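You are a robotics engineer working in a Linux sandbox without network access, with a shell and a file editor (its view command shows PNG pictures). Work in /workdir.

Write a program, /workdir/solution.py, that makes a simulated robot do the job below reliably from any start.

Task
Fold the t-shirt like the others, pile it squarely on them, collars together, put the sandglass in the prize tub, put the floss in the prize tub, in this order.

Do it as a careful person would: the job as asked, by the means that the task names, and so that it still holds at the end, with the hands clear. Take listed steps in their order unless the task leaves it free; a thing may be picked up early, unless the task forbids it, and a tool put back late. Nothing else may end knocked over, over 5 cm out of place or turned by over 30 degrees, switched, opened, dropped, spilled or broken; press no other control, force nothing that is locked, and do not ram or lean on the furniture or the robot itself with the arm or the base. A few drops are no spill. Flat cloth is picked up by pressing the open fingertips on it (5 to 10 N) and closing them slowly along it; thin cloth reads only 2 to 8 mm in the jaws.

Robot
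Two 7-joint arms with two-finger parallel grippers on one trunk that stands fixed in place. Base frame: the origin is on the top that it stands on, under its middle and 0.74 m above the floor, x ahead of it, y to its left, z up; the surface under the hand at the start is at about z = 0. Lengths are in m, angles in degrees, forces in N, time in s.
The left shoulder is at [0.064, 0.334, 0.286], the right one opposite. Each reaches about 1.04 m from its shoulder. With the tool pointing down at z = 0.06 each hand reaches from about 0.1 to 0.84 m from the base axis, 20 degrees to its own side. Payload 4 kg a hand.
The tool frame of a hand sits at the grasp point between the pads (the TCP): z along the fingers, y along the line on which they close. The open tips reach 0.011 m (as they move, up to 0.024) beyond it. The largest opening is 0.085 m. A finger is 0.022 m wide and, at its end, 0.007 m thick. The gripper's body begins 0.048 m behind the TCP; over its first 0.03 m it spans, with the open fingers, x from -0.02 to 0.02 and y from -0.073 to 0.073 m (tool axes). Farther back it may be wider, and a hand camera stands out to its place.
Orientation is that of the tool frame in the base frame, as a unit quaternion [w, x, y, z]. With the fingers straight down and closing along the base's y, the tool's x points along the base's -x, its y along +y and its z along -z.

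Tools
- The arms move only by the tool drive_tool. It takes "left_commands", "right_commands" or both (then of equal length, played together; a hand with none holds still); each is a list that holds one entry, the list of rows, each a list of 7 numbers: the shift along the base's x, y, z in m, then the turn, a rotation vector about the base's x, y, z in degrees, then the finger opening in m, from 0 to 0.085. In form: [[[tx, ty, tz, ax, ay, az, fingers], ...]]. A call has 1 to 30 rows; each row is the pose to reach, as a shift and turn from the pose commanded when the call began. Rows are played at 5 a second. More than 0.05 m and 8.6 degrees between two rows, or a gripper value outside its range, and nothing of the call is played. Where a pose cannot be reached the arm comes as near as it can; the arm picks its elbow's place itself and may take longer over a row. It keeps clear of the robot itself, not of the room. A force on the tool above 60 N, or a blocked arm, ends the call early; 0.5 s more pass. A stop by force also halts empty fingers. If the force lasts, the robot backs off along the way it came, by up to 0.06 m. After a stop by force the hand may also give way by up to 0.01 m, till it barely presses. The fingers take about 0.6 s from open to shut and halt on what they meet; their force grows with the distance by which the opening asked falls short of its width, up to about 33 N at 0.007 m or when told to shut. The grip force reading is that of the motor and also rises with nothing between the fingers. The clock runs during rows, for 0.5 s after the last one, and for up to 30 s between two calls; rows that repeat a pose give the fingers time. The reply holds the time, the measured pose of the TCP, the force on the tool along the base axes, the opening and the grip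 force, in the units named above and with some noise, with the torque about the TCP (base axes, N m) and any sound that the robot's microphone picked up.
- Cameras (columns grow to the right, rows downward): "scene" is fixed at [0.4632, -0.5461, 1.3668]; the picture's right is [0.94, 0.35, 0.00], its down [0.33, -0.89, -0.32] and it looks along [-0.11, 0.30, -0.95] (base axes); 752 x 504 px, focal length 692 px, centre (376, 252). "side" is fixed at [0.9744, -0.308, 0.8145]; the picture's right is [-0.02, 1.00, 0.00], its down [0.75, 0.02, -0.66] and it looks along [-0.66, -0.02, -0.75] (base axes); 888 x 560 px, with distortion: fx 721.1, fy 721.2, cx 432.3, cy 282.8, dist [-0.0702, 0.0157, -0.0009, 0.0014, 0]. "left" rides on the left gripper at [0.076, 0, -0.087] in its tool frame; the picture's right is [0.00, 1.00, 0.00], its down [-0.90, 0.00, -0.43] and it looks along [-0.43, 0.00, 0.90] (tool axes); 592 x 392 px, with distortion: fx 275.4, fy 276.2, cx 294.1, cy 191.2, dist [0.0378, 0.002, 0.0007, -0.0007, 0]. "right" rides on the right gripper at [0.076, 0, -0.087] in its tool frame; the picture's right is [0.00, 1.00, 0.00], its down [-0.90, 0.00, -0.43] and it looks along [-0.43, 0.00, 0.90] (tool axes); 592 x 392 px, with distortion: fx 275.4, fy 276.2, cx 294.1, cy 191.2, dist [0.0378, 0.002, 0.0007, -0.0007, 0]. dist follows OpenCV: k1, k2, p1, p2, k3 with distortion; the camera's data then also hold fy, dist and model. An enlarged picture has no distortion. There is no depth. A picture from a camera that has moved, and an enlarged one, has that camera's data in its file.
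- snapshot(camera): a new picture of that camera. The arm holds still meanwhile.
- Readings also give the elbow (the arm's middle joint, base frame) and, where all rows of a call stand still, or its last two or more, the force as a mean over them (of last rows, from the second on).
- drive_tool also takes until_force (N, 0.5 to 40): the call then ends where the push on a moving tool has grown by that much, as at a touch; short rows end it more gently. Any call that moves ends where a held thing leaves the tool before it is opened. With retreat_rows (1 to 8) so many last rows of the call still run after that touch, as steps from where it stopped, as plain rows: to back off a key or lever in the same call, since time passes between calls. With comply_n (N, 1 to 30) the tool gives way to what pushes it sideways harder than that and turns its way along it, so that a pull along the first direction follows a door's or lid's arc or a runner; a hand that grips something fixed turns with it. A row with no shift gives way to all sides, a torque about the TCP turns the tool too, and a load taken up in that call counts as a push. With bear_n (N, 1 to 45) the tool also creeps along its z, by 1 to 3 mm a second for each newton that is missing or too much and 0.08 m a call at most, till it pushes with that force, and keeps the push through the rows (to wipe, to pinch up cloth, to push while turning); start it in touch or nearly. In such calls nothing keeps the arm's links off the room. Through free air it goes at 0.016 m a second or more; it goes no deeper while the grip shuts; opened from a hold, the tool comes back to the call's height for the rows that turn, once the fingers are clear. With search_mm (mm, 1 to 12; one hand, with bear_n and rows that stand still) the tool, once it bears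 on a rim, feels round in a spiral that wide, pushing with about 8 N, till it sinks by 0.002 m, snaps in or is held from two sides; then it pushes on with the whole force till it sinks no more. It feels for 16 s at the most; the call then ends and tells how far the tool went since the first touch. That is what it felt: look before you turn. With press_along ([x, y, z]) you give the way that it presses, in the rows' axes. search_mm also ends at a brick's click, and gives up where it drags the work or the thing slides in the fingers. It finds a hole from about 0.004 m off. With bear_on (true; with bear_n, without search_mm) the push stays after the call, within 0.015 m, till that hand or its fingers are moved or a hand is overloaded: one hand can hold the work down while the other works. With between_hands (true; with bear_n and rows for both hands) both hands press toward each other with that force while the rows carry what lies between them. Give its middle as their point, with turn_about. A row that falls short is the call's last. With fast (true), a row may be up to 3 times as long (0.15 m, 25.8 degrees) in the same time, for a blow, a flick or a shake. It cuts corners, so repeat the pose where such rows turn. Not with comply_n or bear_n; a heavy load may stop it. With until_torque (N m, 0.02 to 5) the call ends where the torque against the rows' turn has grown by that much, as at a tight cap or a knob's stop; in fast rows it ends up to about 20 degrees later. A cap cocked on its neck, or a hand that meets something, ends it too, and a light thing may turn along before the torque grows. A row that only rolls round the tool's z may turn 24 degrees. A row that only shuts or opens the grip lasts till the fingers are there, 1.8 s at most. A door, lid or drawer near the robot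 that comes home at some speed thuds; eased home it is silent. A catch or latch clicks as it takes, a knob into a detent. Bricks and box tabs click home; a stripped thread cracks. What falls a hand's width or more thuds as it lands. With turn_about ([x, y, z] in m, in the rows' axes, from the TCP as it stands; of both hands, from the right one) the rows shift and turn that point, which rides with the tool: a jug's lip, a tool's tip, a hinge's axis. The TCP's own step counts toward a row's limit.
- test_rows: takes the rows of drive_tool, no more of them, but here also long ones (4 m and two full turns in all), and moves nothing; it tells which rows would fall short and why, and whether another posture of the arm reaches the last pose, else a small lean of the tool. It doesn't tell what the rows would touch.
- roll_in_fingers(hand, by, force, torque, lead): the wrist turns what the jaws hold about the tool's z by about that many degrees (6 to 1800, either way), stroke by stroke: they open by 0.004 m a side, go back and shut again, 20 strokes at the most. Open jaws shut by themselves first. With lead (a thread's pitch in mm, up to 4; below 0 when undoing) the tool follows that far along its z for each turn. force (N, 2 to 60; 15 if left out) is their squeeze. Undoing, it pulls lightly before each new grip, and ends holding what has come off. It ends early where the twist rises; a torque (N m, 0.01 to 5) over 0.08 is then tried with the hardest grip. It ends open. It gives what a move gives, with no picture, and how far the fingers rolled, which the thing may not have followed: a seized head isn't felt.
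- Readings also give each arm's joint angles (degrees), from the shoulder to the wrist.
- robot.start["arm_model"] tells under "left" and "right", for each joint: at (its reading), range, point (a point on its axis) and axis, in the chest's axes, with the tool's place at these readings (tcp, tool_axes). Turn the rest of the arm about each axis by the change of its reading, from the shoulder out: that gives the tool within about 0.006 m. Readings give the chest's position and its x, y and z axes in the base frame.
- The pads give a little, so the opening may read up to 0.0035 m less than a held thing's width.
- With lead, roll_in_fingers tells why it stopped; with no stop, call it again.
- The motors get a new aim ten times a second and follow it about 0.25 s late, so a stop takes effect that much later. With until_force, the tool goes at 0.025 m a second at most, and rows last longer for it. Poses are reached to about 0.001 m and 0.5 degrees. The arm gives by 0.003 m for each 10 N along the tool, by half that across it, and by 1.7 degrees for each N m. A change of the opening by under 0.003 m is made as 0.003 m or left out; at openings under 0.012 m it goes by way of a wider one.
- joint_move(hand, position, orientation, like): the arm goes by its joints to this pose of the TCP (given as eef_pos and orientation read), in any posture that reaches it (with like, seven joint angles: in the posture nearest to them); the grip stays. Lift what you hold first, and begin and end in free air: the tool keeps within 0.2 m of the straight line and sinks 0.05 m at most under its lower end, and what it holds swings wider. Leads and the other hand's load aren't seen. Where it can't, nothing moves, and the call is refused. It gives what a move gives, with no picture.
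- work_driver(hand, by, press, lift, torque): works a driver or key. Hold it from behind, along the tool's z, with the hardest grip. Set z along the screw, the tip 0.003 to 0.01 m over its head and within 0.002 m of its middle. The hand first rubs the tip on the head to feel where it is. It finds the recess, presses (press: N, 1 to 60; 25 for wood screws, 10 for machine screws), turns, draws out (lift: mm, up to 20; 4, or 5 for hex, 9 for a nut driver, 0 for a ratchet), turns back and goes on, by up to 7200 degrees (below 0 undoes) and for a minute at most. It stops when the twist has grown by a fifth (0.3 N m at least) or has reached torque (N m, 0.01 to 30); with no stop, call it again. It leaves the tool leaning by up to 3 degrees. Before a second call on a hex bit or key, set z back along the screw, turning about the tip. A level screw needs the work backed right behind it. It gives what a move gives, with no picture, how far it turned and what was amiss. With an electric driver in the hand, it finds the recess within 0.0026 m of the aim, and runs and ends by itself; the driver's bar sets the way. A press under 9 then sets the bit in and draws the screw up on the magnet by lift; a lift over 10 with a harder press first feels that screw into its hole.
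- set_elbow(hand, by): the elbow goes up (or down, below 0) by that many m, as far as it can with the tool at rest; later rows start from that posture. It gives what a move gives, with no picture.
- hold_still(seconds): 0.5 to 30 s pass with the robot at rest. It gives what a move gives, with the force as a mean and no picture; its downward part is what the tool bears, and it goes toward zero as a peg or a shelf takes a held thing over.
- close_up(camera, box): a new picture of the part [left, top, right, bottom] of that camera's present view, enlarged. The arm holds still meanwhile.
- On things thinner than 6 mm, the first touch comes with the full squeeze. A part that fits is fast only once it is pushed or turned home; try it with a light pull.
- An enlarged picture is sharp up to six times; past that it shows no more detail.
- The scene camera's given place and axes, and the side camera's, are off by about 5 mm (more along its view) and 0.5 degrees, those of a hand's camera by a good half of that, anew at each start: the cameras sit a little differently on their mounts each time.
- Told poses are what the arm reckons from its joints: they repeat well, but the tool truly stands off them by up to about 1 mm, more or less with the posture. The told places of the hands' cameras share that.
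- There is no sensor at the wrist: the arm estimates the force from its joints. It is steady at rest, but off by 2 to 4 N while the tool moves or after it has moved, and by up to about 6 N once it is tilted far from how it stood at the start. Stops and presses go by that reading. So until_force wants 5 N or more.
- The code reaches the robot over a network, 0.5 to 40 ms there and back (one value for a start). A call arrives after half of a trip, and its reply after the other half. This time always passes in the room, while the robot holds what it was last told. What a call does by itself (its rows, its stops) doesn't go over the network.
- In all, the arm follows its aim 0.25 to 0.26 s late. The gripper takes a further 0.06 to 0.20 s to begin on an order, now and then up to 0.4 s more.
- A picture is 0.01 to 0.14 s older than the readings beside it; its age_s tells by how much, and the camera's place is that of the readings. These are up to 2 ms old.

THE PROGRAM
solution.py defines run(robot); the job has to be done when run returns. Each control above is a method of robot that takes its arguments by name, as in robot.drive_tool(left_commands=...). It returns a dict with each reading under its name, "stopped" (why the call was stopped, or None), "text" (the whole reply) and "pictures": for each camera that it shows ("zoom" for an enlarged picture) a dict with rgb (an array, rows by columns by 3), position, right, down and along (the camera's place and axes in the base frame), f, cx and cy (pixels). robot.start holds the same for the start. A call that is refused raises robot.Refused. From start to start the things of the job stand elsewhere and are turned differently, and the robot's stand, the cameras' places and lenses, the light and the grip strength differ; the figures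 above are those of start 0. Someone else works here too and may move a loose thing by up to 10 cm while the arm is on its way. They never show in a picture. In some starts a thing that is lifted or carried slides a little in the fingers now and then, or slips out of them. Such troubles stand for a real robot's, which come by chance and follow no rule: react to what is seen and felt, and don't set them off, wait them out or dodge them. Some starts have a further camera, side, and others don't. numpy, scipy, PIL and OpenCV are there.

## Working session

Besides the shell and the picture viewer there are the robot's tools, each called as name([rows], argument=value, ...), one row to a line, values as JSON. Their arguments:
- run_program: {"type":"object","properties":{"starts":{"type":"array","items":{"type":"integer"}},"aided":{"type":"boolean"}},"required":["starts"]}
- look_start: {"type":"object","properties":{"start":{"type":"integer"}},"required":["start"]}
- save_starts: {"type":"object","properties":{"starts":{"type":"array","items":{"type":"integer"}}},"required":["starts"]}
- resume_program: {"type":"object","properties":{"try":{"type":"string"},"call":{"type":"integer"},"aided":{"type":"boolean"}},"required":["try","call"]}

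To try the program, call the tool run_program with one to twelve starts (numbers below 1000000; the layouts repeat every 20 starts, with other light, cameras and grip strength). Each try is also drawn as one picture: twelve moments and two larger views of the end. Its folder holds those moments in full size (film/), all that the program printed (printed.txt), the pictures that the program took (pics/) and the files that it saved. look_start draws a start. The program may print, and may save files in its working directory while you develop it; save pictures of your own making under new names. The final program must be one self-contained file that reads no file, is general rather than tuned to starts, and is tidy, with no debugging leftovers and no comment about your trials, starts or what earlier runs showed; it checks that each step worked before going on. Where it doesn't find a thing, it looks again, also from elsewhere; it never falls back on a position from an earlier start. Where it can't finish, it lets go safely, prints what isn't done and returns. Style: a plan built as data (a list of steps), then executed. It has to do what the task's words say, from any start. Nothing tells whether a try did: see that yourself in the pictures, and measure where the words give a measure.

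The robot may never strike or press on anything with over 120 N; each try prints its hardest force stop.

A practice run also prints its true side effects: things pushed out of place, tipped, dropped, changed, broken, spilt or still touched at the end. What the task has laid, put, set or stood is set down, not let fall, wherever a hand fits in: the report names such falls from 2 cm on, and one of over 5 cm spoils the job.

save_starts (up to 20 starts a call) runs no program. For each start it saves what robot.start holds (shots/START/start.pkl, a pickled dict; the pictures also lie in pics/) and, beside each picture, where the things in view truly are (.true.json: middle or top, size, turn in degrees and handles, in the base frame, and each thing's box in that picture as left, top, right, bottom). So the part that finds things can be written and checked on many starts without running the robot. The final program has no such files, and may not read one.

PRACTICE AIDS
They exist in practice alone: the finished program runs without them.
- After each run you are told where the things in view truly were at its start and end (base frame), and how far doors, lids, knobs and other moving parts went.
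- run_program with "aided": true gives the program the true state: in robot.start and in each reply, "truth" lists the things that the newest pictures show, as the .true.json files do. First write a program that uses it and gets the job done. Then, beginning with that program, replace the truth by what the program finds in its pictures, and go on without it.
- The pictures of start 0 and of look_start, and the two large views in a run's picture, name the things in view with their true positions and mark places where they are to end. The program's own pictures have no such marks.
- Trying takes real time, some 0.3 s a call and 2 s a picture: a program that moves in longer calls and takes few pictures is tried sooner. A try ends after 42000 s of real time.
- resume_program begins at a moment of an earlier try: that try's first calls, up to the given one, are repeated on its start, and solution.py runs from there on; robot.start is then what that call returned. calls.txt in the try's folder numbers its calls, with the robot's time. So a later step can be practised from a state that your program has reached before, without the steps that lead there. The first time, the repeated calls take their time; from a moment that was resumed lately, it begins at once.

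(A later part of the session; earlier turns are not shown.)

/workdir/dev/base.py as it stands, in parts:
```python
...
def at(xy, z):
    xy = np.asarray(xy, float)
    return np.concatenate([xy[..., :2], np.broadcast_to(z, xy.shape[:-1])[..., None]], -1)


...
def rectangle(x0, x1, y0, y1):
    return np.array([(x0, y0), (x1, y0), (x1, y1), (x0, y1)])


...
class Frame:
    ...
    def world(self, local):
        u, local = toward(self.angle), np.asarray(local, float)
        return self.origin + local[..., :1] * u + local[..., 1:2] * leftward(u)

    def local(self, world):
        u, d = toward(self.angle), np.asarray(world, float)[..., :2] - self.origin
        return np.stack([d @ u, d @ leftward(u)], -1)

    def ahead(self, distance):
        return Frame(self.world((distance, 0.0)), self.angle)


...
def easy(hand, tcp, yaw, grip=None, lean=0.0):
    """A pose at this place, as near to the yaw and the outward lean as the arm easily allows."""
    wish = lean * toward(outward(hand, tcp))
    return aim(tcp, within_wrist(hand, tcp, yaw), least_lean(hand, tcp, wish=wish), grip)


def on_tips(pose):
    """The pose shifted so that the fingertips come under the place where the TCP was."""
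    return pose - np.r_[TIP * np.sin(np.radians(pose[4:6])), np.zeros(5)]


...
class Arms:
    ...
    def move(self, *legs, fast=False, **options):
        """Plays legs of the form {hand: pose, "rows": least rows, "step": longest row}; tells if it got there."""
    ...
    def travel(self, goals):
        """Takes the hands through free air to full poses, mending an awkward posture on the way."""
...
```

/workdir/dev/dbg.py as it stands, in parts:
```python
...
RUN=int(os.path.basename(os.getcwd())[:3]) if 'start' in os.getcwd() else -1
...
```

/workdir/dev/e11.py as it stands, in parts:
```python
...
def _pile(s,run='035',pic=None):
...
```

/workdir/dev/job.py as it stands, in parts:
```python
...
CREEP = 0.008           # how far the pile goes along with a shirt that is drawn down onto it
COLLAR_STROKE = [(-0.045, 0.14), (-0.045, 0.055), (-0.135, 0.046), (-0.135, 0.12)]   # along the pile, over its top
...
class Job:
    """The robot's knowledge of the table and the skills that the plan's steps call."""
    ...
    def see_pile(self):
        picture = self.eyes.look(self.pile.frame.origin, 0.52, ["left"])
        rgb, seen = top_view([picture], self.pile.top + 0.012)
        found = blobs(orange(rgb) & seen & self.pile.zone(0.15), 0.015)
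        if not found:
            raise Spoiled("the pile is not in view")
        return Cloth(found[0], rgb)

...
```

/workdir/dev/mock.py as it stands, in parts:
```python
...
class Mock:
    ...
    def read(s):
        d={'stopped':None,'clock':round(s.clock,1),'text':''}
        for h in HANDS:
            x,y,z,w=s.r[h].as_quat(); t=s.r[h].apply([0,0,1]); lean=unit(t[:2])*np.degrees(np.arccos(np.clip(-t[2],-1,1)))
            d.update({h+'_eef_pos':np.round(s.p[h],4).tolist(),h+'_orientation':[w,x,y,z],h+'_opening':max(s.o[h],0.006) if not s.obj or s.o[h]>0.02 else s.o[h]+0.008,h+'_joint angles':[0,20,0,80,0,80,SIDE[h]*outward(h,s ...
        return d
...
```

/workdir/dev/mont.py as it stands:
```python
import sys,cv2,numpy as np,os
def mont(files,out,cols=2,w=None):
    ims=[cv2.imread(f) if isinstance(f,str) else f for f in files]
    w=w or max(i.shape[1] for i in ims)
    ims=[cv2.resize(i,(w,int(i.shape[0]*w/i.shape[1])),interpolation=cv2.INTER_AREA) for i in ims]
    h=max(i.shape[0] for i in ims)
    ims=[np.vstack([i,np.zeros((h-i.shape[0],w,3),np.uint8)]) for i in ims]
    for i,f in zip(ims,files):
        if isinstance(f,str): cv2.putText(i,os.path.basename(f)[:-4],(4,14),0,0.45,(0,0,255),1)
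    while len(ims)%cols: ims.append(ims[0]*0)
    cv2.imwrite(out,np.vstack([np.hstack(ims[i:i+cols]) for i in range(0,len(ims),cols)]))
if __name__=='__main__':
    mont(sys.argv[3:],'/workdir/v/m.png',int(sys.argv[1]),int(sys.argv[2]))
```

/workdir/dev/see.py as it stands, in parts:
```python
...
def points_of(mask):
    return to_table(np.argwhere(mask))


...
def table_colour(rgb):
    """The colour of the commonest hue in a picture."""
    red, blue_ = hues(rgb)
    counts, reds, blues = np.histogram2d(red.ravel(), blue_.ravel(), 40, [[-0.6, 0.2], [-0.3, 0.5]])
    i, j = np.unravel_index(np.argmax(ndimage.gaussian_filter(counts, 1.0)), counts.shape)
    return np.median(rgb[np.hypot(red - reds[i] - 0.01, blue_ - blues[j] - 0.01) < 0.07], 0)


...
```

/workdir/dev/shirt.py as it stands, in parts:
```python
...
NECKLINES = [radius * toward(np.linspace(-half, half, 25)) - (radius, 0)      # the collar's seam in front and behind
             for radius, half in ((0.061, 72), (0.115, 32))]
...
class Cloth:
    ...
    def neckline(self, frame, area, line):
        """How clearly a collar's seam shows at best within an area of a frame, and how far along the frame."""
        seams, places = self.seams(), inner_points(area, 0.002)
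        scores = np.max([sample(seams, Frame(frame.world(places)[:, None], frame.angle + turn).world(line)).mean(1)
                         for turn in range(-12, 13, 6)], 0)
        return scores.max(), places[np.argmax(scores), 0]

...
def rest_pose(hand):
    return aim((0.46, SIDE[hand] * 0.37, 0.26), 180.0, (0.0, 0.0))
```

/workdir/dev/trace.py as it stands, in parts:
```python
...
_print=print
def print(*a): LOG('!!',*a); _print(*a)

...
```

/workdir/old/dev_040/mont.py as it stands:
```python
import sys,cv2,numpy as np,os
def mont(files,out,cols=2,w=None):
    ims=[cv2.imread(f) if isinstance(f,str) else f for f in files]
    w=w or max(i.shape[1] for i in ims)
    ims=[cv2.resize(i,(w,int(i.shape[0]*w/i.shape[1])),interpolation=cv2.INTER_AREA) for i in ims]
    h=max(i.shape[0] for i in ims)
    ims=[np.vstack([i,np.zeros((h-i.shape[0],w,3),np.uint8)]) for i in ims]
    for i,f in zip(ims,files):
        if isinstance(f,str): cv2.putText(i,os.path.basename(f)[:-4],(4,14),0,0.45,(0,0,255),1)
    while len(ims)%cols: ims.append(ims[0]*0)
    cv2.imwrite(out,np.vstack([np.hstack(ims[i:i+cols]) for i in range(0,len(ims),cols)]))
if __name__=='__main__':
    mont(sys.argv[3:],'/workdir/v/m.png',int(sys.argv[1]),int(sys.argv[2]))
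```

```bash
cd /workdir; python3 dev/meas.py 044 280:0.438,0.369,122,0.451,0.372 282:0.515,0.339,102,0.527,0.338 283:0.44,0.32,121,0.453,0.321 284:0.428,0.328,80,0.436,0.323 287:0.5,0.42,74,0.511,0.406 289:0.48,0.304,82,0.492,0.298 290:0.474,0.373,65,0.484,0.365 293:0.409,0.405,122,0.42,0.408 296:0.407,0.384,87,0.422,0.379 297:0.482,0.511,108,0.498,0.512 299:0.571,0.425,89,0.581,0.422 301:0.531,0.476,92,0.536,0.472
```

```text
   pile before, from board middle: a -0.113 0.110 b -0.089 0.094 true after [-0.013  0.004]
280 board 0.250 0.220 True bias [ 0.002 -0.002] beyond pile edges (mm): collar -1 fold 2 right 2 left 0
   pile before, from board middle: a -0.113 0.110 b -0.091 0.093 true after [-0.012  0.003]
282 board 0.250 0.220 True bias [-0.003  0.006] beyond pile edges (mm): collar -2 fold -3 right -4 left 11
   pile before, from board middle: a -0.112 0.110 b -0.090 0.093 true after [-0.012  0.006]
283 board 0.250 0.220 True bias [0.001 0.003] beyond pile edges (mm): collar -9 fold 12 right 6 left -9
   pile before, from board middle: a -0.112 0.110 b -0.090 0.093 true after [-0.009  0.004]
284 board 0.250 0.220 True bias [ 0.008 -0.   ] beyond pile edges (mm): collar -10 fold 8 right -2 left 4
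   pile before, from board middle: a -0.119 0.104 b -0.084 0.101 true after [-0.014  0.01 ]
287 board 0.250 0.220 True bias [0.005 0.006] beyond pile edges (mm): collar -2 fold -3 right -5 left -7
   pile before, from board middle: a -0.111 0.108 b -0.088 0.093 true after [-0.013  0.004]
289 board 0.250 0.220 True bias [-0.001  0.002] beyond pile edges (mm): collar -3 fold -5 right -1 left -2
   pile before, from board middle: a -0.114 0.109 b -0.092 0.093 true after [-0.012  0.003]
290 board 0.250 0.220 True bias [ 0.001 -0.002] beyond pile edges (mm): collar -9 fold 4 right 0 left 10
   pile before, from board middle: a -0.113 0.110 b -0.089 0.094 true after [-0.011  0.003]
293 board 0.250 0.220 True bias [-0.001 -0.   ] beyond pile edges (mm): collar -8 fold 5 right 3 left 2
   pile before, from board middle: a -0.113 0.109 b -0.089 0.094 true after [-0.015  0.004]
296 board 0.250 0.220 True bias [0.006 0.001] beyond pile edges (mm): collar -10 fold 16 right -4 left 3
   pile before, from board middle: a -0.117 0.103 b -0.087 0.094 true after [-0.016  0.004]
297 board 0.250 0.220 True bias [-0.002 -0.004] beyond pile edges (mm): collar -3 fold 0 right -2 left -9
   pile before, from board middle: a -0.111 0.108 b -0.087 0.093 true after [-0.01   0.003]
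299 board 0.250 0.220 True bias [-0.001  0.001] beyond pile edges (mm): collar 1 fold -7 right -4 left -4
   pile before, from board middle: a -0.113 0.110 b -0.090 0.094 true after [-0.005  0.004]
301 board 0.250 0.220 True bias [-0.001 -0.   ] beyond pile edges (mm): collar 4 fold -6 right 14 left -7
```

View /workdir/v/m.png

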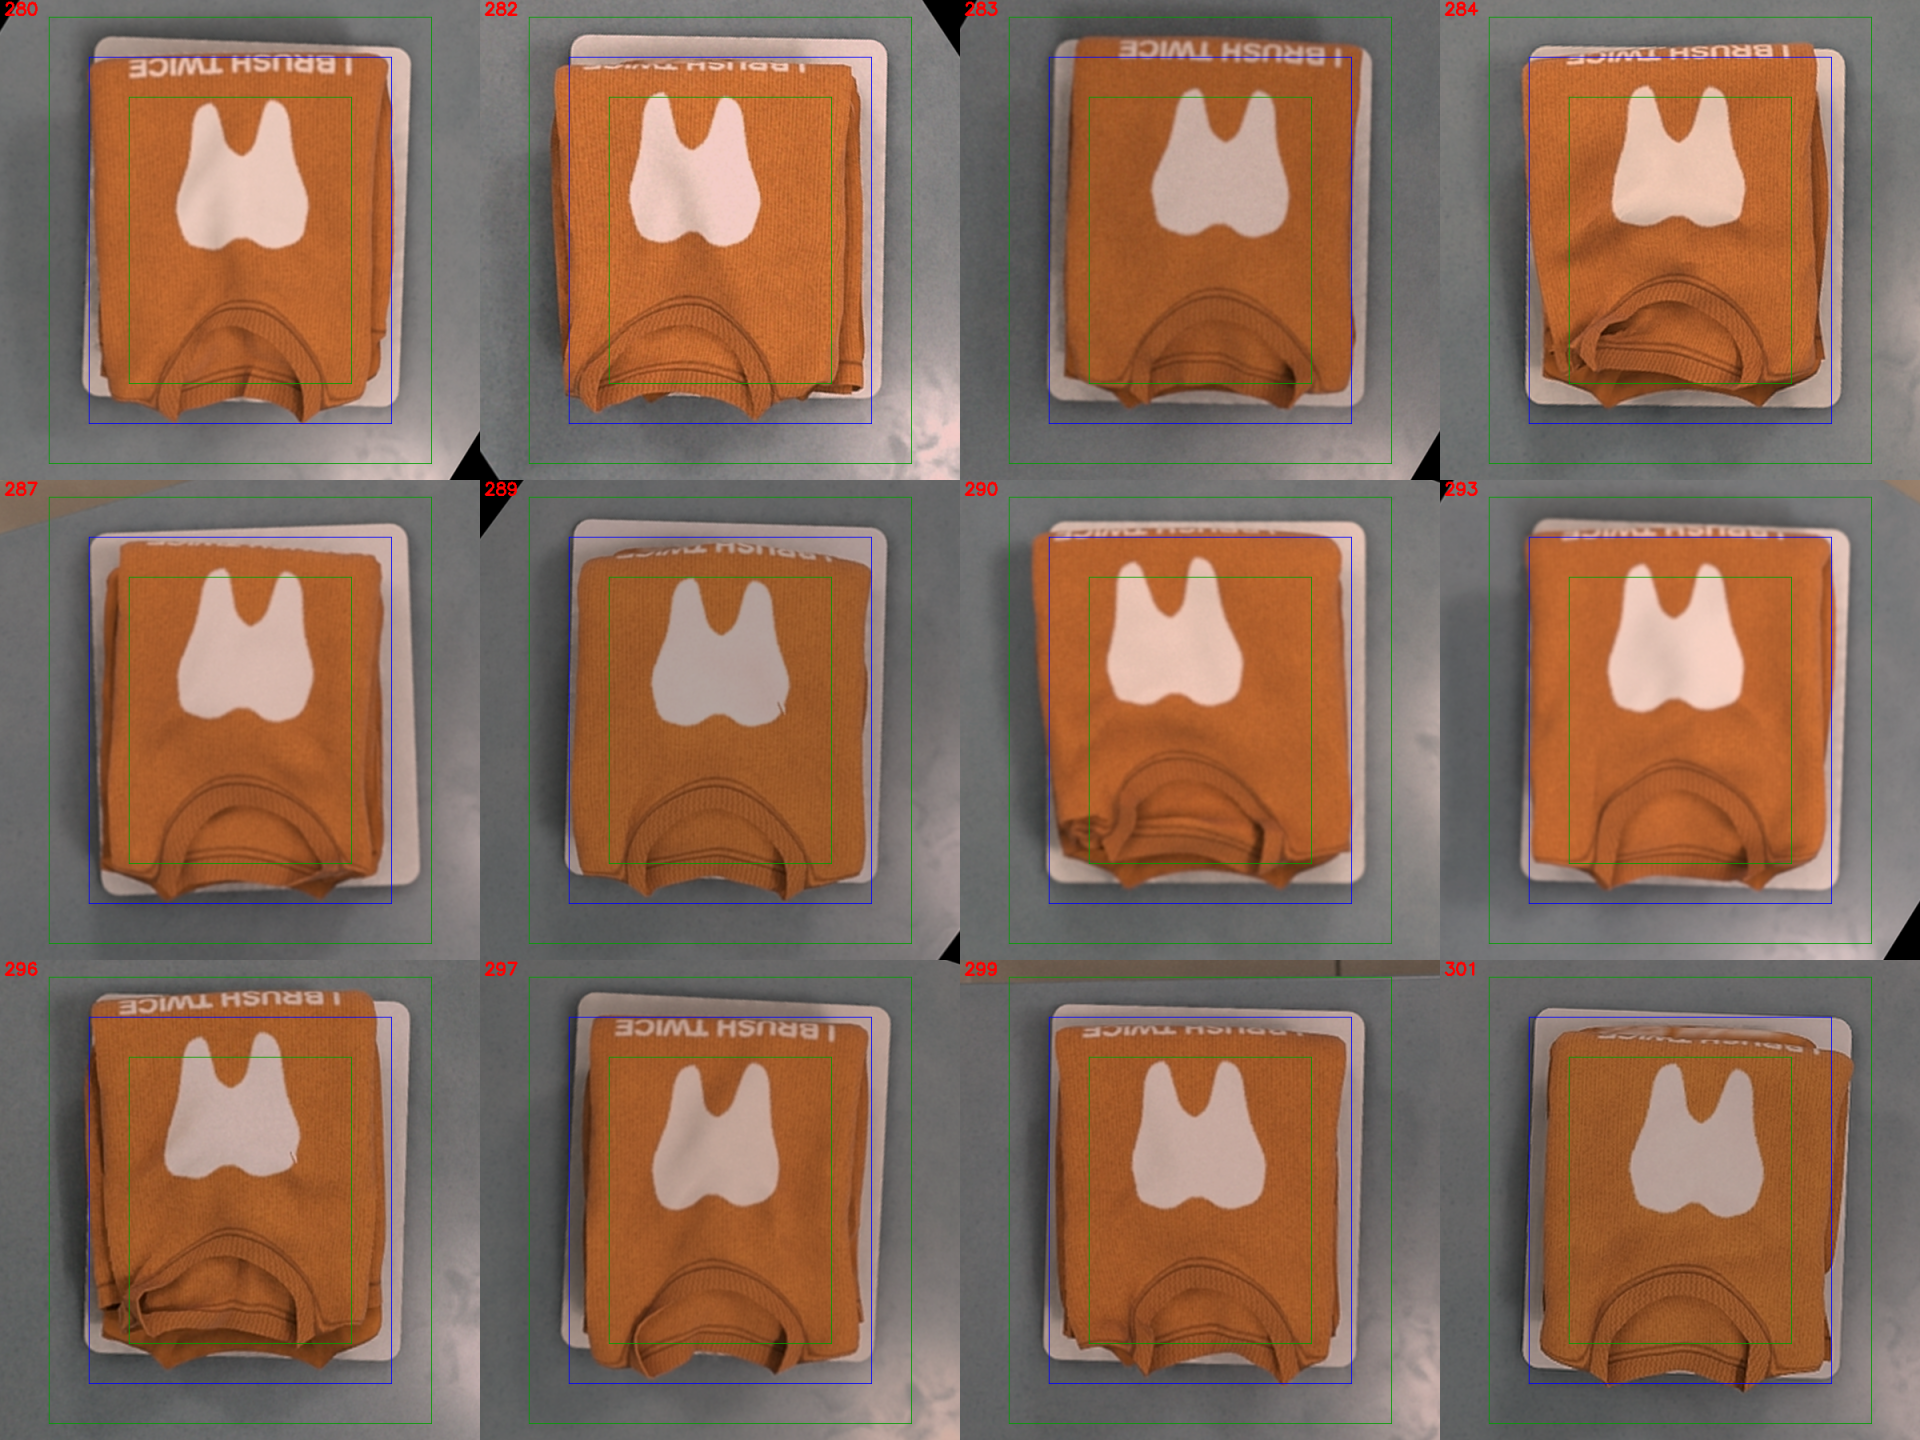

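```bash
cd /workdir; python3 dev/packets.py runs/044_*; for s in 284 290 296; do echo == $s; grep -n "" runs/044_start$s/calls.txt | tail -75 | head -40 | cut -c1-160; done
```

```text
280 neck -0.048 -0.006 score 0.70  280 packet 0.237 at holds 0.226 0.227 ext 0.231 | pile a -0.125 0.105 tooth 0.023 0.001 (others 0.036 -0.002)
282 neck -0.044 0.022 score 0.94  282 packet 0.231 at holds 0.223 0.214 ext 0.224 | pile a -0.122 0.101 tooth 0.028 0.017 (others 0.036 -0.002)
283 neck -0.040 -0.002 score 0.99  283 packet 0.234 at holds 0.223 0.229 ext 0.229 | pile a -0.115 0.117 tooth 0.032 -0.010 (others 0.036 -0.002)
284 neck -0.028 -0.006 score 0.93  284 packet 0.237 at holds 0.227 0.226 ext 0.230 | pile a -0.112 0.113 tooth 0.038 0.001 (others 0.035 -0.002)
287 neck -0.060 -0.012 score 0.69  287 packet 0.231 at holds 0.211 0.222 ext 0.225 | pile a -0.150 0.103 tooth 0.012 -0.016 (others 0.036 -0.003)
287 neck -0.040 -0.014 score 1.00  287 packet 0.229 at holds 0.222 0.218 ext 0.223 | pile a -0.119 0.104 tooth 0.034 -0.002 (others 0.036 -0.001)
289 neck -0.048 -0.006 score 1.00  289 packet 0.231 at holds 0.224 0.219 ext 0.225 | pile a -0.123 0.098 tooth 0.024 0.001 (others 0.035 -0.002)
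290 neck -0.030 0.000 score 0.86  290 packet 0.234 at holds 0.221 0.219 ext 0.229 | pile a -0.117 0.108 tooth 0.038 0.017 (others 0.035 -0.002)
293 neck -0.034 -0.010 score 0.96  293 packet 0.235 at holds 0.222 0.228 ext 0.229 | pile a -0.114 0.110 tooth 0.036 0.004 (others 0.036 -0.002)
296 neck -0.030 0.016 score 0.95  296 packet 0.237 at holds 0.231 0.225 ext 0.231 | pile a -0.118 0.116 tooth 0.039 0.006 (others 0.036 -0.002)
297 neck -0.058 0.030 score 0.33  297 packet 0.236 at holds 0.226 0.218 ext 0.229 | pile a -0.139 0.099 tooth -0.010 -0.004 (others 0.036 -0.002)
297 neck -0.046 0.014 score 0.95  297 packet 0.235 at holds 0.230 0.222 ext 0.230 | pile a -0.119 0.106 tooth 0.026 0.002 (others 0.036 -0.002)
299 neck -0.046 -0.014 score 0.95  299 packet 0.230 at holds 0.214 0.225 ext 0.224 | pile a -0.123 0.099 tooth 0.025 0.001 (others 0.035 -0.002)
301 neck -0.044 -0.010 score 1.00  301 packet 0.234 at holds 0.228 0.220 ext 0.228 | pile a -0.123 0.103 tooth 0.027 -0.009 (others 0.036 -0.002)
== 284
104:104 178.8 s drive_tool
105:105 181.6 s drive_tool
106:106 181.6 s test_rows
107:107 186.2 s drive_tool
108:108 188.9 s set_elbow
109:109 188.9 s close_up
110:110 189.0 s test_rows
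111:111 191.4 s drive_tool
112:112 191.4 s close_up
113:113 191.7 s test_rows
114:114 195.4 s drive_tool
115:115 197.0 s set_elbow
116:116 197.0 s test_rows
117:117 198.0 s drive_tool
118:118 200.4 s drive_tool
119:119 203.0 s drive_tool
120:120 208.8 s drive_tool
121:121 212.4 s drive_tool
122:122 212.4 s test_rows
123:123 216.2 s drive_tool
124:124 218.5 s set_elbow
125:125 221.6 s drive_tool
126:126 221.7 s test_rows
127:127 223.9 s drive_tool
128:128 225.8 s set_elbow
129:129 225.8 s close_up
130:130 226.1 s test_rows
131:131 228.3 s drive_tool
132:132 230.3 s set_elbow
133:133 230.3 s close_up
134:134 230.7 s test_rows
135:135 232.7 s drive_tool
136:136 232.7 s close_up
137:137 232.9 s test_rows
138:138 233.8 s drive_tool
139:139 233.8 s close_up
140:140 234.1 s test_rows
141:141 235.5 s drive_tool
142:142 236.8 s set_elbow
143:143 236.8 s close_up
== 290
128:128 232.1 s drive_tool
129:129 234.8 s set_elbow
130:130 234.8 s test_rows
131:131 236.0 s drive_tool
132:132 237.9 s drive_tool
133:133 241.5 s drive_tool
134:134 244.3 s drive_tool
135:135 244.3 s test_rows
136:136 248.2 s drive_tool
137:137 250.8 s set_elbow
138:138 252.4 s set_elbow
139:139 252.4 s close_up
140:140 252.6 s test_rows
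141:141 255.5 s drive_tool
142:142 255.5 s close_up
143:143 255.8 s test_rows
144:144 258.6 s drive_tool
145:145 258.6 s test_rows
146:146 259.6 s drive_tool
147:147 261.6 s drive_tool
148:148 264.3 s drive_tool
149:149 270.1 s drive_tool
150:150 274.0 s drive_tool
151:151 274.0 s test_rows
152:152 278.5 s drive_tool
153:153 281.8 s drive_tool
154:154 281.8 s test_rows
155:155 283.3 s drive_tool
156:156 283.3 s close_up
157:157 283.5 s test_rows
158:158 286.3 s drive_tool
159:159 286.3 s close_up
160:160 286.5 s test_rows
161:161 288.3 s drive_tool
162:162 289.9 s set_elbow
163:163 289.9 s close_up
164:164 290.0 s test_rows
165:165 290.9 s drive_tool
166:166 290.9 s close_up
167:167 291.1 s test_rows
== 296
97:97 165.5 s test_rows
98:98 170.3 s drive_tool
99:99 172.8 s set_elbow
100:100 174.4 s set_elbow
101:101 174.4 s close_up
102:102 174.5 s test_rows
103:103 177.0 s drive_tool
104:104 177.1 s close_up
105:105 177.4 s test_rows
106:106 181.0 s drive_tool
107:107 182.7 s set_elbow
108:108 182.8 s test_rows
109:109 183.8 s drive_tool
110:110 186.6 s drive_tool
111:111 189.9 s drive_tool
112:112 195.9 s drive_tool
113:113 200.9 s drive_tool
114:114 201.0 s test_rows
115:115 204.9 s drive_tool
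116:116 206.9 s set_elbow
117:117 210.1 s drive_tool
118:118 210.2 s test_rows
119:119 212.5 s drive_tool
120:120 212.5 s close_up
121:121 212.7 s test_rows
122:122 215.2 s drive_tool
123:123 215.3 s close_up
124:124 215.5 s test_rows
125:125 218.1 s drive_tool
126:126 218.2 s close_up
127:127 218.3 s test_rows
128:128 219.3 s drive_tool
129:129 219.3 s close_up
130:130 219.5 s test_rows
131:131 221.6 s drive_tool
132:132 224.2 s set_elbow
133:133 224.2 s close_up
134:134 225.6 s drive_tool
135:135 228.9 s drive_tool
136:136 230.2 s drive_tool
```

View /workdir/v/m.png

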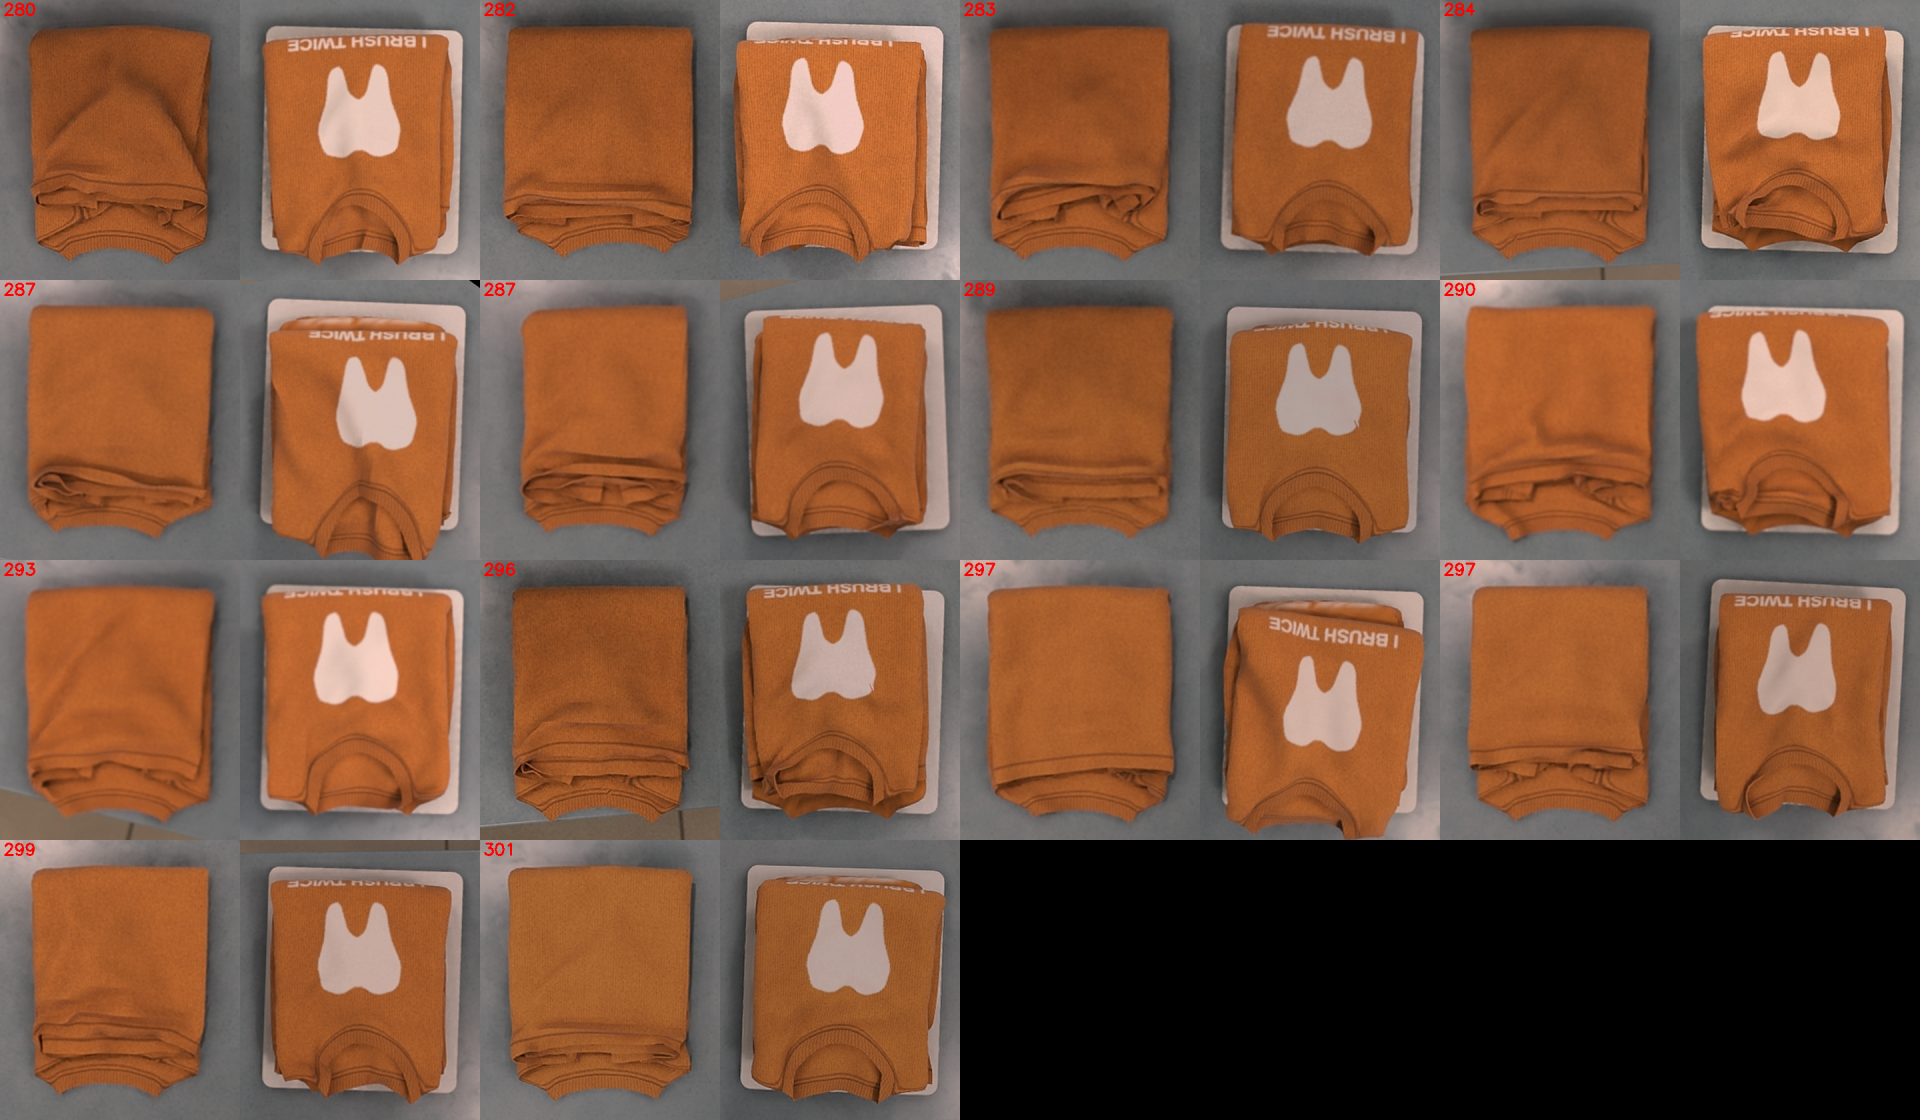

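```bash
cd /workdir; ls -t dev | head -20; cat dev/full.sh; for f in $(ls -t dev/*.py | head -8); do echo "== $f"; wc -l $f; done; cat runs/043_start276/printed.txt | head -30
```

```text
e14.py
mock.py
plan.py
job.py
shirt.py
e13.py
packets.py
see.py
e12.py
meas.py
e11.py
allz.py
lastpile.py
base.py
e10.py
crop.py
exp.py
probe2.py
piles.py
bul.py
#!/bin/bash
cd /workdir; cat dev/base.py dev/see.py dev/shirt.py dev/job.py dev/dbg.py dev/trace.py dev/plan.py "$@" > solution.py; python3 -c "import solution"
== dev/e14.py
7 dev/e14.py
== dev/mock.py
113 dev/mock.py
== dev/plan.py
43 dev/plan.py
== dev/job.py
670 dev/job.py
== dev/shirt.py
266 dev/shirt.py
== dev/e13.py
18 dev/e13.py
== dev/packets.py
35 dev/packets.py
== dev/see.py
131 dev/see.py
```

```bash
cd /workdir; ls runs/044_start287/pics | head -80; cat runs/044_start287/calls.txt | sed -n 100,175p | tr '\n' ';'
```

```text
000_left.json
000_left.png
000_right.json
000_right.png
000_scene.json
000_scene.png
000_side.json
000_side.png
003_zoom.json
003_zoom.png
004_zoom.json
004_zoom.png
009_zoom.json
009_zoom.png
017_zoom.json
017_zoom.png
032_zoom.json
032_zoom.png
046_zoom.json
046_zoom.png
059_zoom.json
059_zoom.png
076_zoom.json
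076_zoom.png
079_zoom.json
079_zoom.png
091_zoom.json
091_zoom.png
095_zoom.json
095_zoom.png
106_zoom.json
106_zoom.png
118_zoom.json
118_zoom.png
121_zoom.json
121_zoom.png
134_zoom.json
134_zoom.png
137_zoom.json
137_zoom.png
155_zoom.json
155_zoom.png
160_zoom.json
160_zoom.png
161_zoom.json
161_zoom.png
178_zoom.json
178_zoom.png
179_zoom.json
179_zoom.png
182_zoom.json
182_zoom.png
195_zoom.json
195_zoom.png
207_zoom.json
207_zoom.png
219_zoom.json
219_zoom.png
233_zoom.json
233_zoom.png
237_zoom.json
237_zoom.png
248_zoom.json
248_zoom.png
251_zoom.json
251_zoom.png
261_zoom.json
261_zoom.png
273_zoom.json
273_zoom.png
285_zoom.json
285_zoom.png
288_zoom.json
288_zoom.png
301_zoom.json
301_zoom.png
304_zoom.json
304_zoom.png
320_zoom.json
320_zoom.png
100 161.9 s drive_tool;101 161.9 s close_up;102 162.3 s test_rows;103 165.8 s drive_tool;104 167.4 s set_elbow;105 167.4 s test_rows;106 168.6 s drive_tool;107 171.0 s drive_tool;108 175.4 s drive_tool;109 178.1 s drive_tool;110 178.2 s test_rows;111 181.1 s drive_tool;112 181.1 s close_up;113 181.2 s test_rows;114 183.5 s drive_tool;115 183.5 s close_up;116 183.7 s test_rows;117 187.0 s drive_tool;118 188.4 s set_elbow;119 188.4 s test_rows;120 189.4 s drive_tool;121 192.0 s drive_tool;122 195.3 s drive_tool;123 201.5 s drive_tool;124 205.2 s drive_tool;125 205.2 s test_rows;126 209.7 s drive_tool;127 212.9 s drive_tool;128 212.9 s test_rows;129 214.6 s drive_tool;130 214.6 s close_up;131 214.8 s test_rows;132 216.6 s drive_tool;133 216.6 s test_rows;134 218.0 s drive_tool;135 218.1 s close_up;136 218.1 s close_up;137 218.4 s test_rows;138 220.1 s drive_tool;139 220.2 s test_rows;140 221.1 s drive_tool;141 223.6 s drive_tool;142 226.0 s drive_tool;143 226.3 s test_rows;144 232.9 s drive_tool;145 233.6 s drive_tool;146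 234.9 s drive_tool;147 235.0 s test_rows;148 237.0 s drive_tool;149 237.1 s test_rows;150 238.7 s drive_tool;151 238.7 s close_up;152 238.7 s close_up;153 239.1 s test_rows;154 240.7 s drive_tool;155 240.7 s close_up;156 242.3 s test_rows;157 244.8 s drive_tool;158 246.4 s set_elbow;159 246.4 s test_rows;160 248.2 s drive_tool;161 250.8 s drive_tool;162 257.4 s drive_tool;163 258.2 s drive_tool;164 259.7 s drive_tool;165 259.8 s test_rows;166 262.5 s drive_tool;167 262.5 s close_up;168 266.2 s test_rows;169 269.1 s drive_tool;170 269.2 s test_rows;171 271.0 s drive_tool;172 273.8 s drive_tool;173 280.5 s drive_tool;174 282.4 s drive_tool;175 282.4 s test_rows;
```

```bash
cd /workdir; cat dev/e14.py dev/e13.py dev/dbg.py dev/trace.py; ls runs/043_start276; cat runs/043_start276/printed.txt; for s in 297 280 282 283 289 293 299 301; do echo == $s; python3 - <<EOF
L=[l.split() for l in open('runs/044_start$s/calls.txt')]
L=[(int(l[0]),float(l[1]),l[3]) for l in L if l and l[0].isdigit()]
n=[x[2][0] for x in L]
s=''.join(n)
import re
for m in re.finditer('tdddddt',s):
    print([ (L[i][0],L[i][1]) for i in range(m.start()+1,m.end()-1)])
EOF
done
```

```text
import os as _os, json as _json
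exec(open('/workdir/dev/e11.py').read().split('def run')[0])
def run(robot):
    job=Job(robot); job.pile=_pile('276','040','121')
    job.pile.frame=job.pile.frame.ahead(-CREEP)
    try: job.smooth_collar()
    except Trouble as e: print(e)
import os as _os, json as _json
exec(open('/workdir/dev/e11.py').read().split('def run')[0])
_cs=Job.check_square
def _c2(self,cloth,F):
    P=inner_points(rectangle(-0.07,0.03,-0.04,0.04),0.002); sm=cloth.seams()
    sc=np.max([sample(sm,Frame(F.world(P)[:,None],F.angle+tn).world(NECKLINES[0])).mean(1) for tn in range(-12,13,6)],0)
    LOG('  neckline',np.round(P[np.argmax(sc)],3)); return _cs(self,cloth,F)
Job.check_square=_c2
def run(robot):
    global COLLAR_STROKE
    s=_os.getcwd().split('start')[-1]
    job=Job(robot); job.pile=_pile(s,'040','121') if s=='276' else _pile(s)
    job.pile.frame=job.pile.frame.ahead(-CREEP)
    for d in (0.005,0.01,0.014,0.018):
        COLLAR_STROKE=[(-0.045,0.14),(-0.045,0.055-d),(-0.135,0.046-d),(-0.135,0.12)]
        job.smooth_collar()
        try: job.check_pile()
        except Trouble as e: print(d,e)

import os, json, time
T0 = time.time()
START=int(os.getcwd().split('start')[-1].split('_')[0]) if 'start' in os.getcwd() else -1
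RUN=int(os.path.basename(os.getcwd())[:3]) if 'start' in os.getcwd() else -1
def truth(r,name):
    for t in r.get('truth',[]):
        if t['name']==name and 'centre' in t: return t
def LOG(*a):
    with open('log.txt','a') as f: f.write(' '.join(map(str,a))+'\n')
def P(m,r,tr=False):
    s=truth(r,'orange t-shirt')
    LOG(m,'real',round(time.time()-T0),'clk',r.get('clock'),r['stopped'],*[(h[0],r.get(h+'_eef_pos'),r.get(h+'_ft_force'),r.get(h+'_opening'),[round(j) for j in r[h+'_joint angles']]) for h in HANDS if h+'_opening' in r],
      (s.get('own_corners'),s.get('neck'),s.get('lies_open'),s.get('top_z')) if s and tr else '')

def _wrap(cls,name,pre=False):
    f=getattr(cls,name)
    def g(self,*a,**k):
        arms=getattr(self,'arms',self)
        short=lambda v: np.round(v,3).tolist() if isinstance(v,np.ndarray) and v.size<9 else ({x:short(y) for x,y in v.items()} if isinstance(v,dict) else ([short(x) for x in v] if isinstance(v,(list,tuple)) else (round(float(v),3) if isinstance(v,float) else ((short(v.origin),short(float(v.angle))) if isinstance(v,Frame) else ((short(v.frame),short(v.cover),short(v.stray)) if isinstance(v,Match) else (short(v.xy),short(float(v.yaw))) if isinstance(v,Grip) else (v if isinstance(v,(str,int,bool)) or v is None else type(v).__name__))))))
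        if pre: LOG('>>',name,short(a))
        r=f(self,*a,**k)
        if isinstance(arms,Arms): P('  <'+name+' '+str(short(r))[:150],arms.last)
        else: LOG('  <'+name,short(r))
        return r
    setattr(cls,name,g)
for n in 'survey measure_pile lay_by_tip lay_by_corners lay_by_hem pinch fold_side tuck_in fold_half fold_over pile_up check_pile lay_aside take_off_pile put_in_tub grasp find stand_clear'.split(): _wrap(Job,n,True)
for n in 'carry release touch_down still_at feel_height'.split(): _wrap(Job,n)
for n in 'repose'.split(): _wrap(Arms,n,True)
for n in 'match neck bulge face_up sleeves_out'.split(): _wrap(Cloth,n)
_re=Arms.raise_elbow
def _raise(self,hand):
    a=self.last; _re(self,hand)
    if self.last is not a: LOG('  elbow',hand,a[hand+'_joint angles'],a['clock'],'->',self.last[hand+'_joint angles'],self.last['clock'])
Arms.raise_elbow=_raise
_mv=Arms.move
def _move(self,*a,**k):
    r=_mv(self,*a,**k)
    if not r: LOG('  SHORT',self.last['stopped'],[l for l in self.last.get('text','').split('\n') if 'short' in l or 'reach' in l])
    return r
Arms.move=_move
_mp=Job.measure_pile
def _m(self,xy):
    _mp(self,xy); LOG('  pile',self.pile)
Job.measure_pile=_m
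_pic=Eyes.picture
_N=[0]
def _p(self,hand,box=CLEAR_BOX):
    r=_pic(self,hand,box); _N[0]+=1; LOG('  pic',_N[0],hand,np.round(r['position'],3)); return r
Eyes.picture=_p
_print=print
def print(*a): LOG('!!',*a); _print(*a)

CAP=450
_see=Job.see_cloth
def _s(self,z=0.005):
    if self.arms.last['clock']>CAP+80*(z>0.005):
        for step in PLAN: step.tries=0
        raise Trouble('time cap')
    return _see(self,z)
Job.see_cloth=_s
_vd=Arms.verdict
def _v(self,*legs):
    t=_vd(self,*legs)
    if 'fall short' in t: LOG('  UNREACH' if len(legs)>1 else '  travel',t[:330].replace('\n',' '))
    return t
Arms.verdict=_v
_cn=Job.check_square
def _c(self,cloth,frame):
    o=frame.local(cloth.contour); T=frame.local(points_of(cloth.print)).mean(0) if cloth.print.any() else np.zeros(2)
    LOG('  neat a %.3f %.3f b %.3f %.3f edges %.3f %.3f tooth %.4f %.3f %.3f'%(o[:,0].min(),o[:,0].max(),o[:,1].min(),o[:,1].max(),cloth.edge(frame,-1,-0.08,0.08),cloth.edge(frame,1,-0.08,0.08),area_of(cloth.print),*T))
    try: return _cn(self,cloth,frame)
    except Spoiled as e:
        if not LENIENT: raise
        print('ignored:',e)
Job.check_square=_c
LENIENT=False
_la=Sling.laying
def _l(self,centre,target,depth,spare=0.0,turn=0.4,peel=False,z=ON_CLOTH):
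    LOG('  laying',np.round(self.frame.origin,3),round(self.frame.angle),'->',np.round(target.origin,3),round(target.angle),spare,turn,'PEEL'*bool(peel),{h:(np.round(self.offset[h],3).tolist(),round(self.yaw[h])) for h in self.offset})
    return _la(self,centre,target,depth,spare,turn,peel,z)
Sling.laying=_l
_nl=Job.next_lays
def _n(self,cloth,whole,ends,done):
    LOG('  state cover %.3f stray %.3f hem %.3f flat %s up %s'%(whole.cover,whole.stray,cloth.hem_error(whole.frame),whole.cover>0.985,cloth.face_up(whole.frame)))
    for x in _nl(self,cloth,whole,ends,done):
        LOG('>> try',x[0]); yield x
Job.next_lays=_n
_rel=Job.release
def _rl(self,hands,*a,**k):
    LOG('  held',[self.arms.opening(h) for h in hands]); return _rel(self,hands,*a,**k)
Job.release=_rl
calls.txt
film
film.png
log.txt
pics
printed.txt
solution.py
== 297
[(66, 117.7), (67, 120.8), (68, 128.4), (69, 130.3), (70, 131.7)]
[(99, 191.9), (100, 193.9), (101, 201.7), (102, 202.5), (103, 204.6)]
[(174, 316.3), (175, 318.9), (176, 321.5), (177, 328.8), (178, 332.9)]
[(215, 378.1), (216, 380.7), (217, 388.5), (218, 390.6), (219, 392.8)]
[(263, 475.9), (264, 478.4), (265, 487.3), (266, 489.6), (267, 491.8)]
[(326, 581.4), (327, 584.0), (328, 587.4), (329, 594.7), (330, 599.0)]
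== 280
[(35, 46.6), (36, 49.2), (37, 56.0), (38, 58.0), (39, 59.4)]
[(133, 221.6), (134, 225.1), (135, 227.7), (136, 234.2), (137, 238.2)]
== 282
[(19, 20.1), (20, 22.7), (21, 29.3), (22, 30.0), (23, 31.4)]
[(50, 78.9), (51, 81.2), (52, 88.0), (53, 89.3), (54, 90.8)]
[(135, 220.0), (136, 222.4), (137, 225.7), (138, 231.9), (139, 235.8)]
== 283
[(20, 23.9), (21, 26.8), (22, 33.3), (23, 34.0), (24, 35.4)]
[(42, 67.6), (43, 69.5), (44, 77.2), (45, 78.1), (46, 80.9)]
[(70, 103.0), (71, 104.9), (72, 112.5), (73, 114.1), (74, 116.4)]
[(152, 230.9), (153, 234.1), (154, 236.7), (155, 243.0), (156, 246.6)]
== 289
[(18, 20.3), (19, 22.6), (20, 29.1), (21, 29.8), (22, 31.2)]
[(108, 160.0), (109, 162.7), (110, 165.2), (111, 171.1), (112, 174.8)]
== 293
[(29, 45.1), (30, 47.9), (31, 55.4), (32, 56.4), (33, 58.5)]
[(70, 128.8), (71, 131.2), (72, 138.4), (73, 139.1), (74, 141.8)]
[(134, 227.9), (135, 230.2), (136, 233.4), (137, 239.9), (138, 243.4)]
== 299
[(164, 281.0), (165, 283.6), (166, 286.9), (167, 293.6), (168, 297.5)]
== 301
[(20, 25.6), (21, 27.9), (22, 34.6), (23, 35.3), (24, 36.7)]
[(43, 72.2), (44, 74.1), (45, 81.7), (46, 83.2), (47, 85.5)]
[(108, 169.4), (109, 171.8), (110, 175.1), (111, 181.8), (112, 184.9)]
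```

```bash
cd /workdir; cat dev/e11.py; cat runs/043_start276/log.txt | cut -c1-220; cat runs/043_start276/calls.txt | tail -32 | tr '\n' ';'; cat dev/allz.py; ls -la --time-style=full-iso runs/041_start276 runs/042_start245 runs/043_start276 | grep -E "solution|film.png"
```

```text
import os as _os, json as _json
LENIENT=False
_PIC={'241':'135','250':'148','255':'226','245':'146'}
def _pile(s,run='035',pic=None):
    import glob
    f=f'/workdir/runs/{run}_start{s}/pics/{pic or _PIC[s]}_zoom'
    p={k:np.array(v) for k,v in _json.load(open(f+'.json')).items() if k in('position','right','down','along','f','cx','cy')}
    rgb=cv2.imread(f+'.png')[...,::-1].copy()
    p['rgb']=np.clip(rgb*110./table_colour(rgb),0,255).astype(np.uint8)
    mask,tooth=folded_shirts(*top_view([p],0.05))[0]
    frame,L,W=enclosing_box(contour_of(mask))
    frame.angle = wrap(frame.angle + 180 * (frame.local(points_of(tooth)).mean(0)[0] < 0))
    return Pile(frame,L,W,0.05)
def run(robot):
    s=_os.getcwd().split('start')[-1]
    job=Job(robot); job.pile=_pile(s)
    for k in range(2):
        if k: job.smooth_collar()
        try: job.check_pile()
        except Trouble as e: print(e)
  pic 1 left [0.418 0.376 0.521]
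  pic 2 left [0.418 0.377 0.52 ]
  pic 3 left [0.419 0.376 0.52 ]
  pic 4 left [0.417 0.378 0.52 ]
>> check_pile ['Cloth']
  neat a -0.106 0.121 b -0.090 0.104 edges -0.088 0.096 tooth 0.0058 0.052 0.000
  <check_pile None real 132 clk 236.6 None ('l', [0.4174, 0.4347, 0.4192], [0.9, -1.2, -0.3], 0.0852, [-41, 12, -20, 74, -7, 98, 110]) ('r', [0.4605, -0.3695, 0.2599], [1.0, -0.4, -1.6], 0.0304, [-25, 18, -25, 96, 8, 68,
112 191.1 s test_rows;113 194.9 s drive_tool;114 197.0 s set_elbow;115 200.2 s drive_tool;116 200.2 s test_rows;117 202.5 s drive_tool;118 204.3 s set_elbow;119 204.3 s close_up;120 204.5 s test_rows;121 206.9 s drive_tool;122 210.1 s drive_tool;123 210.1 s test_rows;124 212.4 s drive_tool;125 212.4 s close_up;126 212.6 s test_rows;127 214.9 s drive_tool;128 218.3 s drive_tool;129 218.3 s test_rows;130 220.6 s drive_tool;131 220.7 s close_up;132 220.8 s test_rows;133 223.1 s drive_tool;134 226.2 s drive_tool;135 226.2 s test_rows;136 228.6 s drive_tool;137 228.6 s close_up;138 228.8 s test_rows;139 231.1 s drive_tool;140 234.2 s drive_tool;141 234.2 s test_rows;142 236.6 s drive_tool;143 236.6 s close_up;import cv2,glob,sys,numpy as np
sys.path.insert(0,'/workdir/dev')
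from mont import mont
fs=sorted(glob.glob(sys.argv[1]+'/pics/*zoom.png'))[int(sys.argv[2]):int(sys.argv[3])]
mont(fs,'/workdir/v/'+sys.argv[4],6,320)
print(len(fs))
-rw-r--r--   1 agent agent 1407503 1970-01-01 00:00:00.000000000 +0000 film.png
-rw-r--r--   1 agent agent   75466 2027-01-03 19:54:37.346304512 +0000 solution.py
-rw-r--r--   1 agent agent 1214760 1970-01-01 00:00:00.000000000 +0000 film.png
-rw-r--r--   1 agent agent   75466 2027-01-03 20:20:59.744942301 +0000 solution.py
-rw-r--r--   1 agent agent 1022069 1970-01-01 00:00:00.000000000 +0000 film.png
-rw-r--r--   1 agent agent   75618 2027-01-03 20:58:27.971043601 +0000 solution.py
```

```bash
cd /workdir; mkdir -p old/dev_044 && cp dev/*.py old/dev_044/
cat > dev/e15.py <<'EOF'
import os as _os, json as _json, glob as _glob
exec(open('/workdir/dev/e11.py').read().split('def run')[0])
_REL={'287':124,'297':178,'284':121,'290':150,'296':113,'280':137,'282':139,'283':156,'289':112,'293':138,'299':168,'301':112}
def _setup(robot):
    s=_os.getcwd().split('start')[-1]; d=f'/workdir/runs/044_start{s}'
    n=sum(1 for l in open(d+'/calls.txt') if 'close_up' in l and int(l.split()[0])<_REL[s])
    pic=sorted(_glob.glob(d+'/pics/*zoom.png'))[n-2].split('/')[-1][:3]
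    job=Job(robot); job.pile=_pile(s,'044',pic); job.pile.frame=job.pile.frame.ahead(-CREEP)
    job.eyes.gain['left']=110./table_colour(cv2.imread(sorted(_glob.glob(d+'/pics/*zoom.png'))[0])[...,::-1].copy())
    return job
_sp=Job.see_pile
def _sp2(self):
    c=_sp(self); F=self.pile.frame; o=F.local(c.contour); T=F.local(points_of(c.print)).mean(0) if c.print.any() else np.zeros(2)
    _print('neck %.2f %.3f'%c.neckline(F,rectangle(-0.07,0.03,-0.04,0.04),NECKLINES[0]),'a %.3f %.3f tooth %.3f %.3f'%(o[:,0].min(),o[:,0].max(),*T))
    return c
Job.see_pile=_sp2
def _stroke(self,depth,b=0.0,grip=0.07,path=None):
    frame=self.pile.frame
    places = (at(frame.world((a, b)), self.pile.top-depth + z) for a, z in (path or COLLAR_STROKE))
    above, down, end, clear = ({"left": on_tips(easy("left", p, frame.angle + 180, grip))} for p in places)
    if self.arms.travel(above | {"right": rest_pose("right")}):
        self.arms.move(down | {"step": 0.03}, down, end | {"step": 0.015}, clear)
    _print('stroke',depth,b)
#RUN
def run(robot):
    job=_setup(robot)
    job.see_pile()
    for d in (-0.008,0.0):
        _stroke(job,d); job.see_pile()
EOF
dev/full.sh dev/e15.py
```

```text
(no output)
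```

resume_program(try="044_start287", call=124)

```text
start 287: the program ran to its end; ended at 224 s after 16 calls; force stops 0; side effects: none; picture: runs/045_start287/film.png
truly, at the start (base frame, m): orange t-shirt middle [0.42, -0.033, 0.035], its own corners (two of the hem, then the upper outer ends) [[0.413, -0.077, 0.001], [0.393, -0.027, 0.002], [0.411, 0.083, 0.001], [0.478, -0.073, 0.001]], the middle of its top edge [0.421, -0.003, 0.056], 18% lying open; sandglass middle [0.539, -0.237, 0.041], turned -90.0 degrees; prize tub top [0.397, -0.289, 0.006], turned 73.0 degrees; floss middle [0.538, -0.299, 0.027], turned -90.0 degrees
truly, at the end (base frame, m): orange t-shirt middle [0.493, 0.4, 0.065], its own corners (two of the hem, then the upper outer ends) [[0.396, 0.398, 0.069], [0.405, 0.45, 0.059], [0.505, 0.444, 0.061], [0.496, 0.355, 0.06]], the middle of its top edge [0.367, 0.411, 0.057], 27% lying open; sandglass middle [0.539, -0.237, 0.041], turned -90.0 degrees; prize tub top [0.397, -0.289, 0.006], turned 73.0 degrees; floss middle [0.538, -0.299, 0.027], turned -90.0 degrees; prize tub middle [0.397, -0.289, 0.019], turned 73.0 degrees; white gift tray middle [0.539, -0.271, 0.006], turned -90.0 degrees; folded orange t-shirt middle [0.5, 0.402, 0.041], turned 80.0 degrees; folded orange t-shirt middle [0.502, 0.403, 0.02], turned 78.0 degrees; white pile board middle [0.511, 0.396, 0.005], turned 79.0 degrees; locker six door middle [0.194, 0.778, 0.367], turned to 0.0 degrees (shut 0.0, open 88.0)
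truly, parts that move: locker six door turns from 0 (shut) to 88 (open) degrees: 0 at the start, 0 to 0 on the way, 0 at the end; lab mailer left inner wall turns from 90 (shut) to 0 (open) degrees: 0 at the start, 0 to 0 on the way, 0 at the end
neck 0.87 -0.046 a -0.114 0.110 tooth 0.035 -0.017
stroke -0.008 0.0
neck 0.90 -0.048 a -0.113 0.110 tooth 0.035 -0.017
stroke 0.0 0.0
neck 0.70 -0.062 a -0.143 0.110 tooth 0.018 -0.016
```

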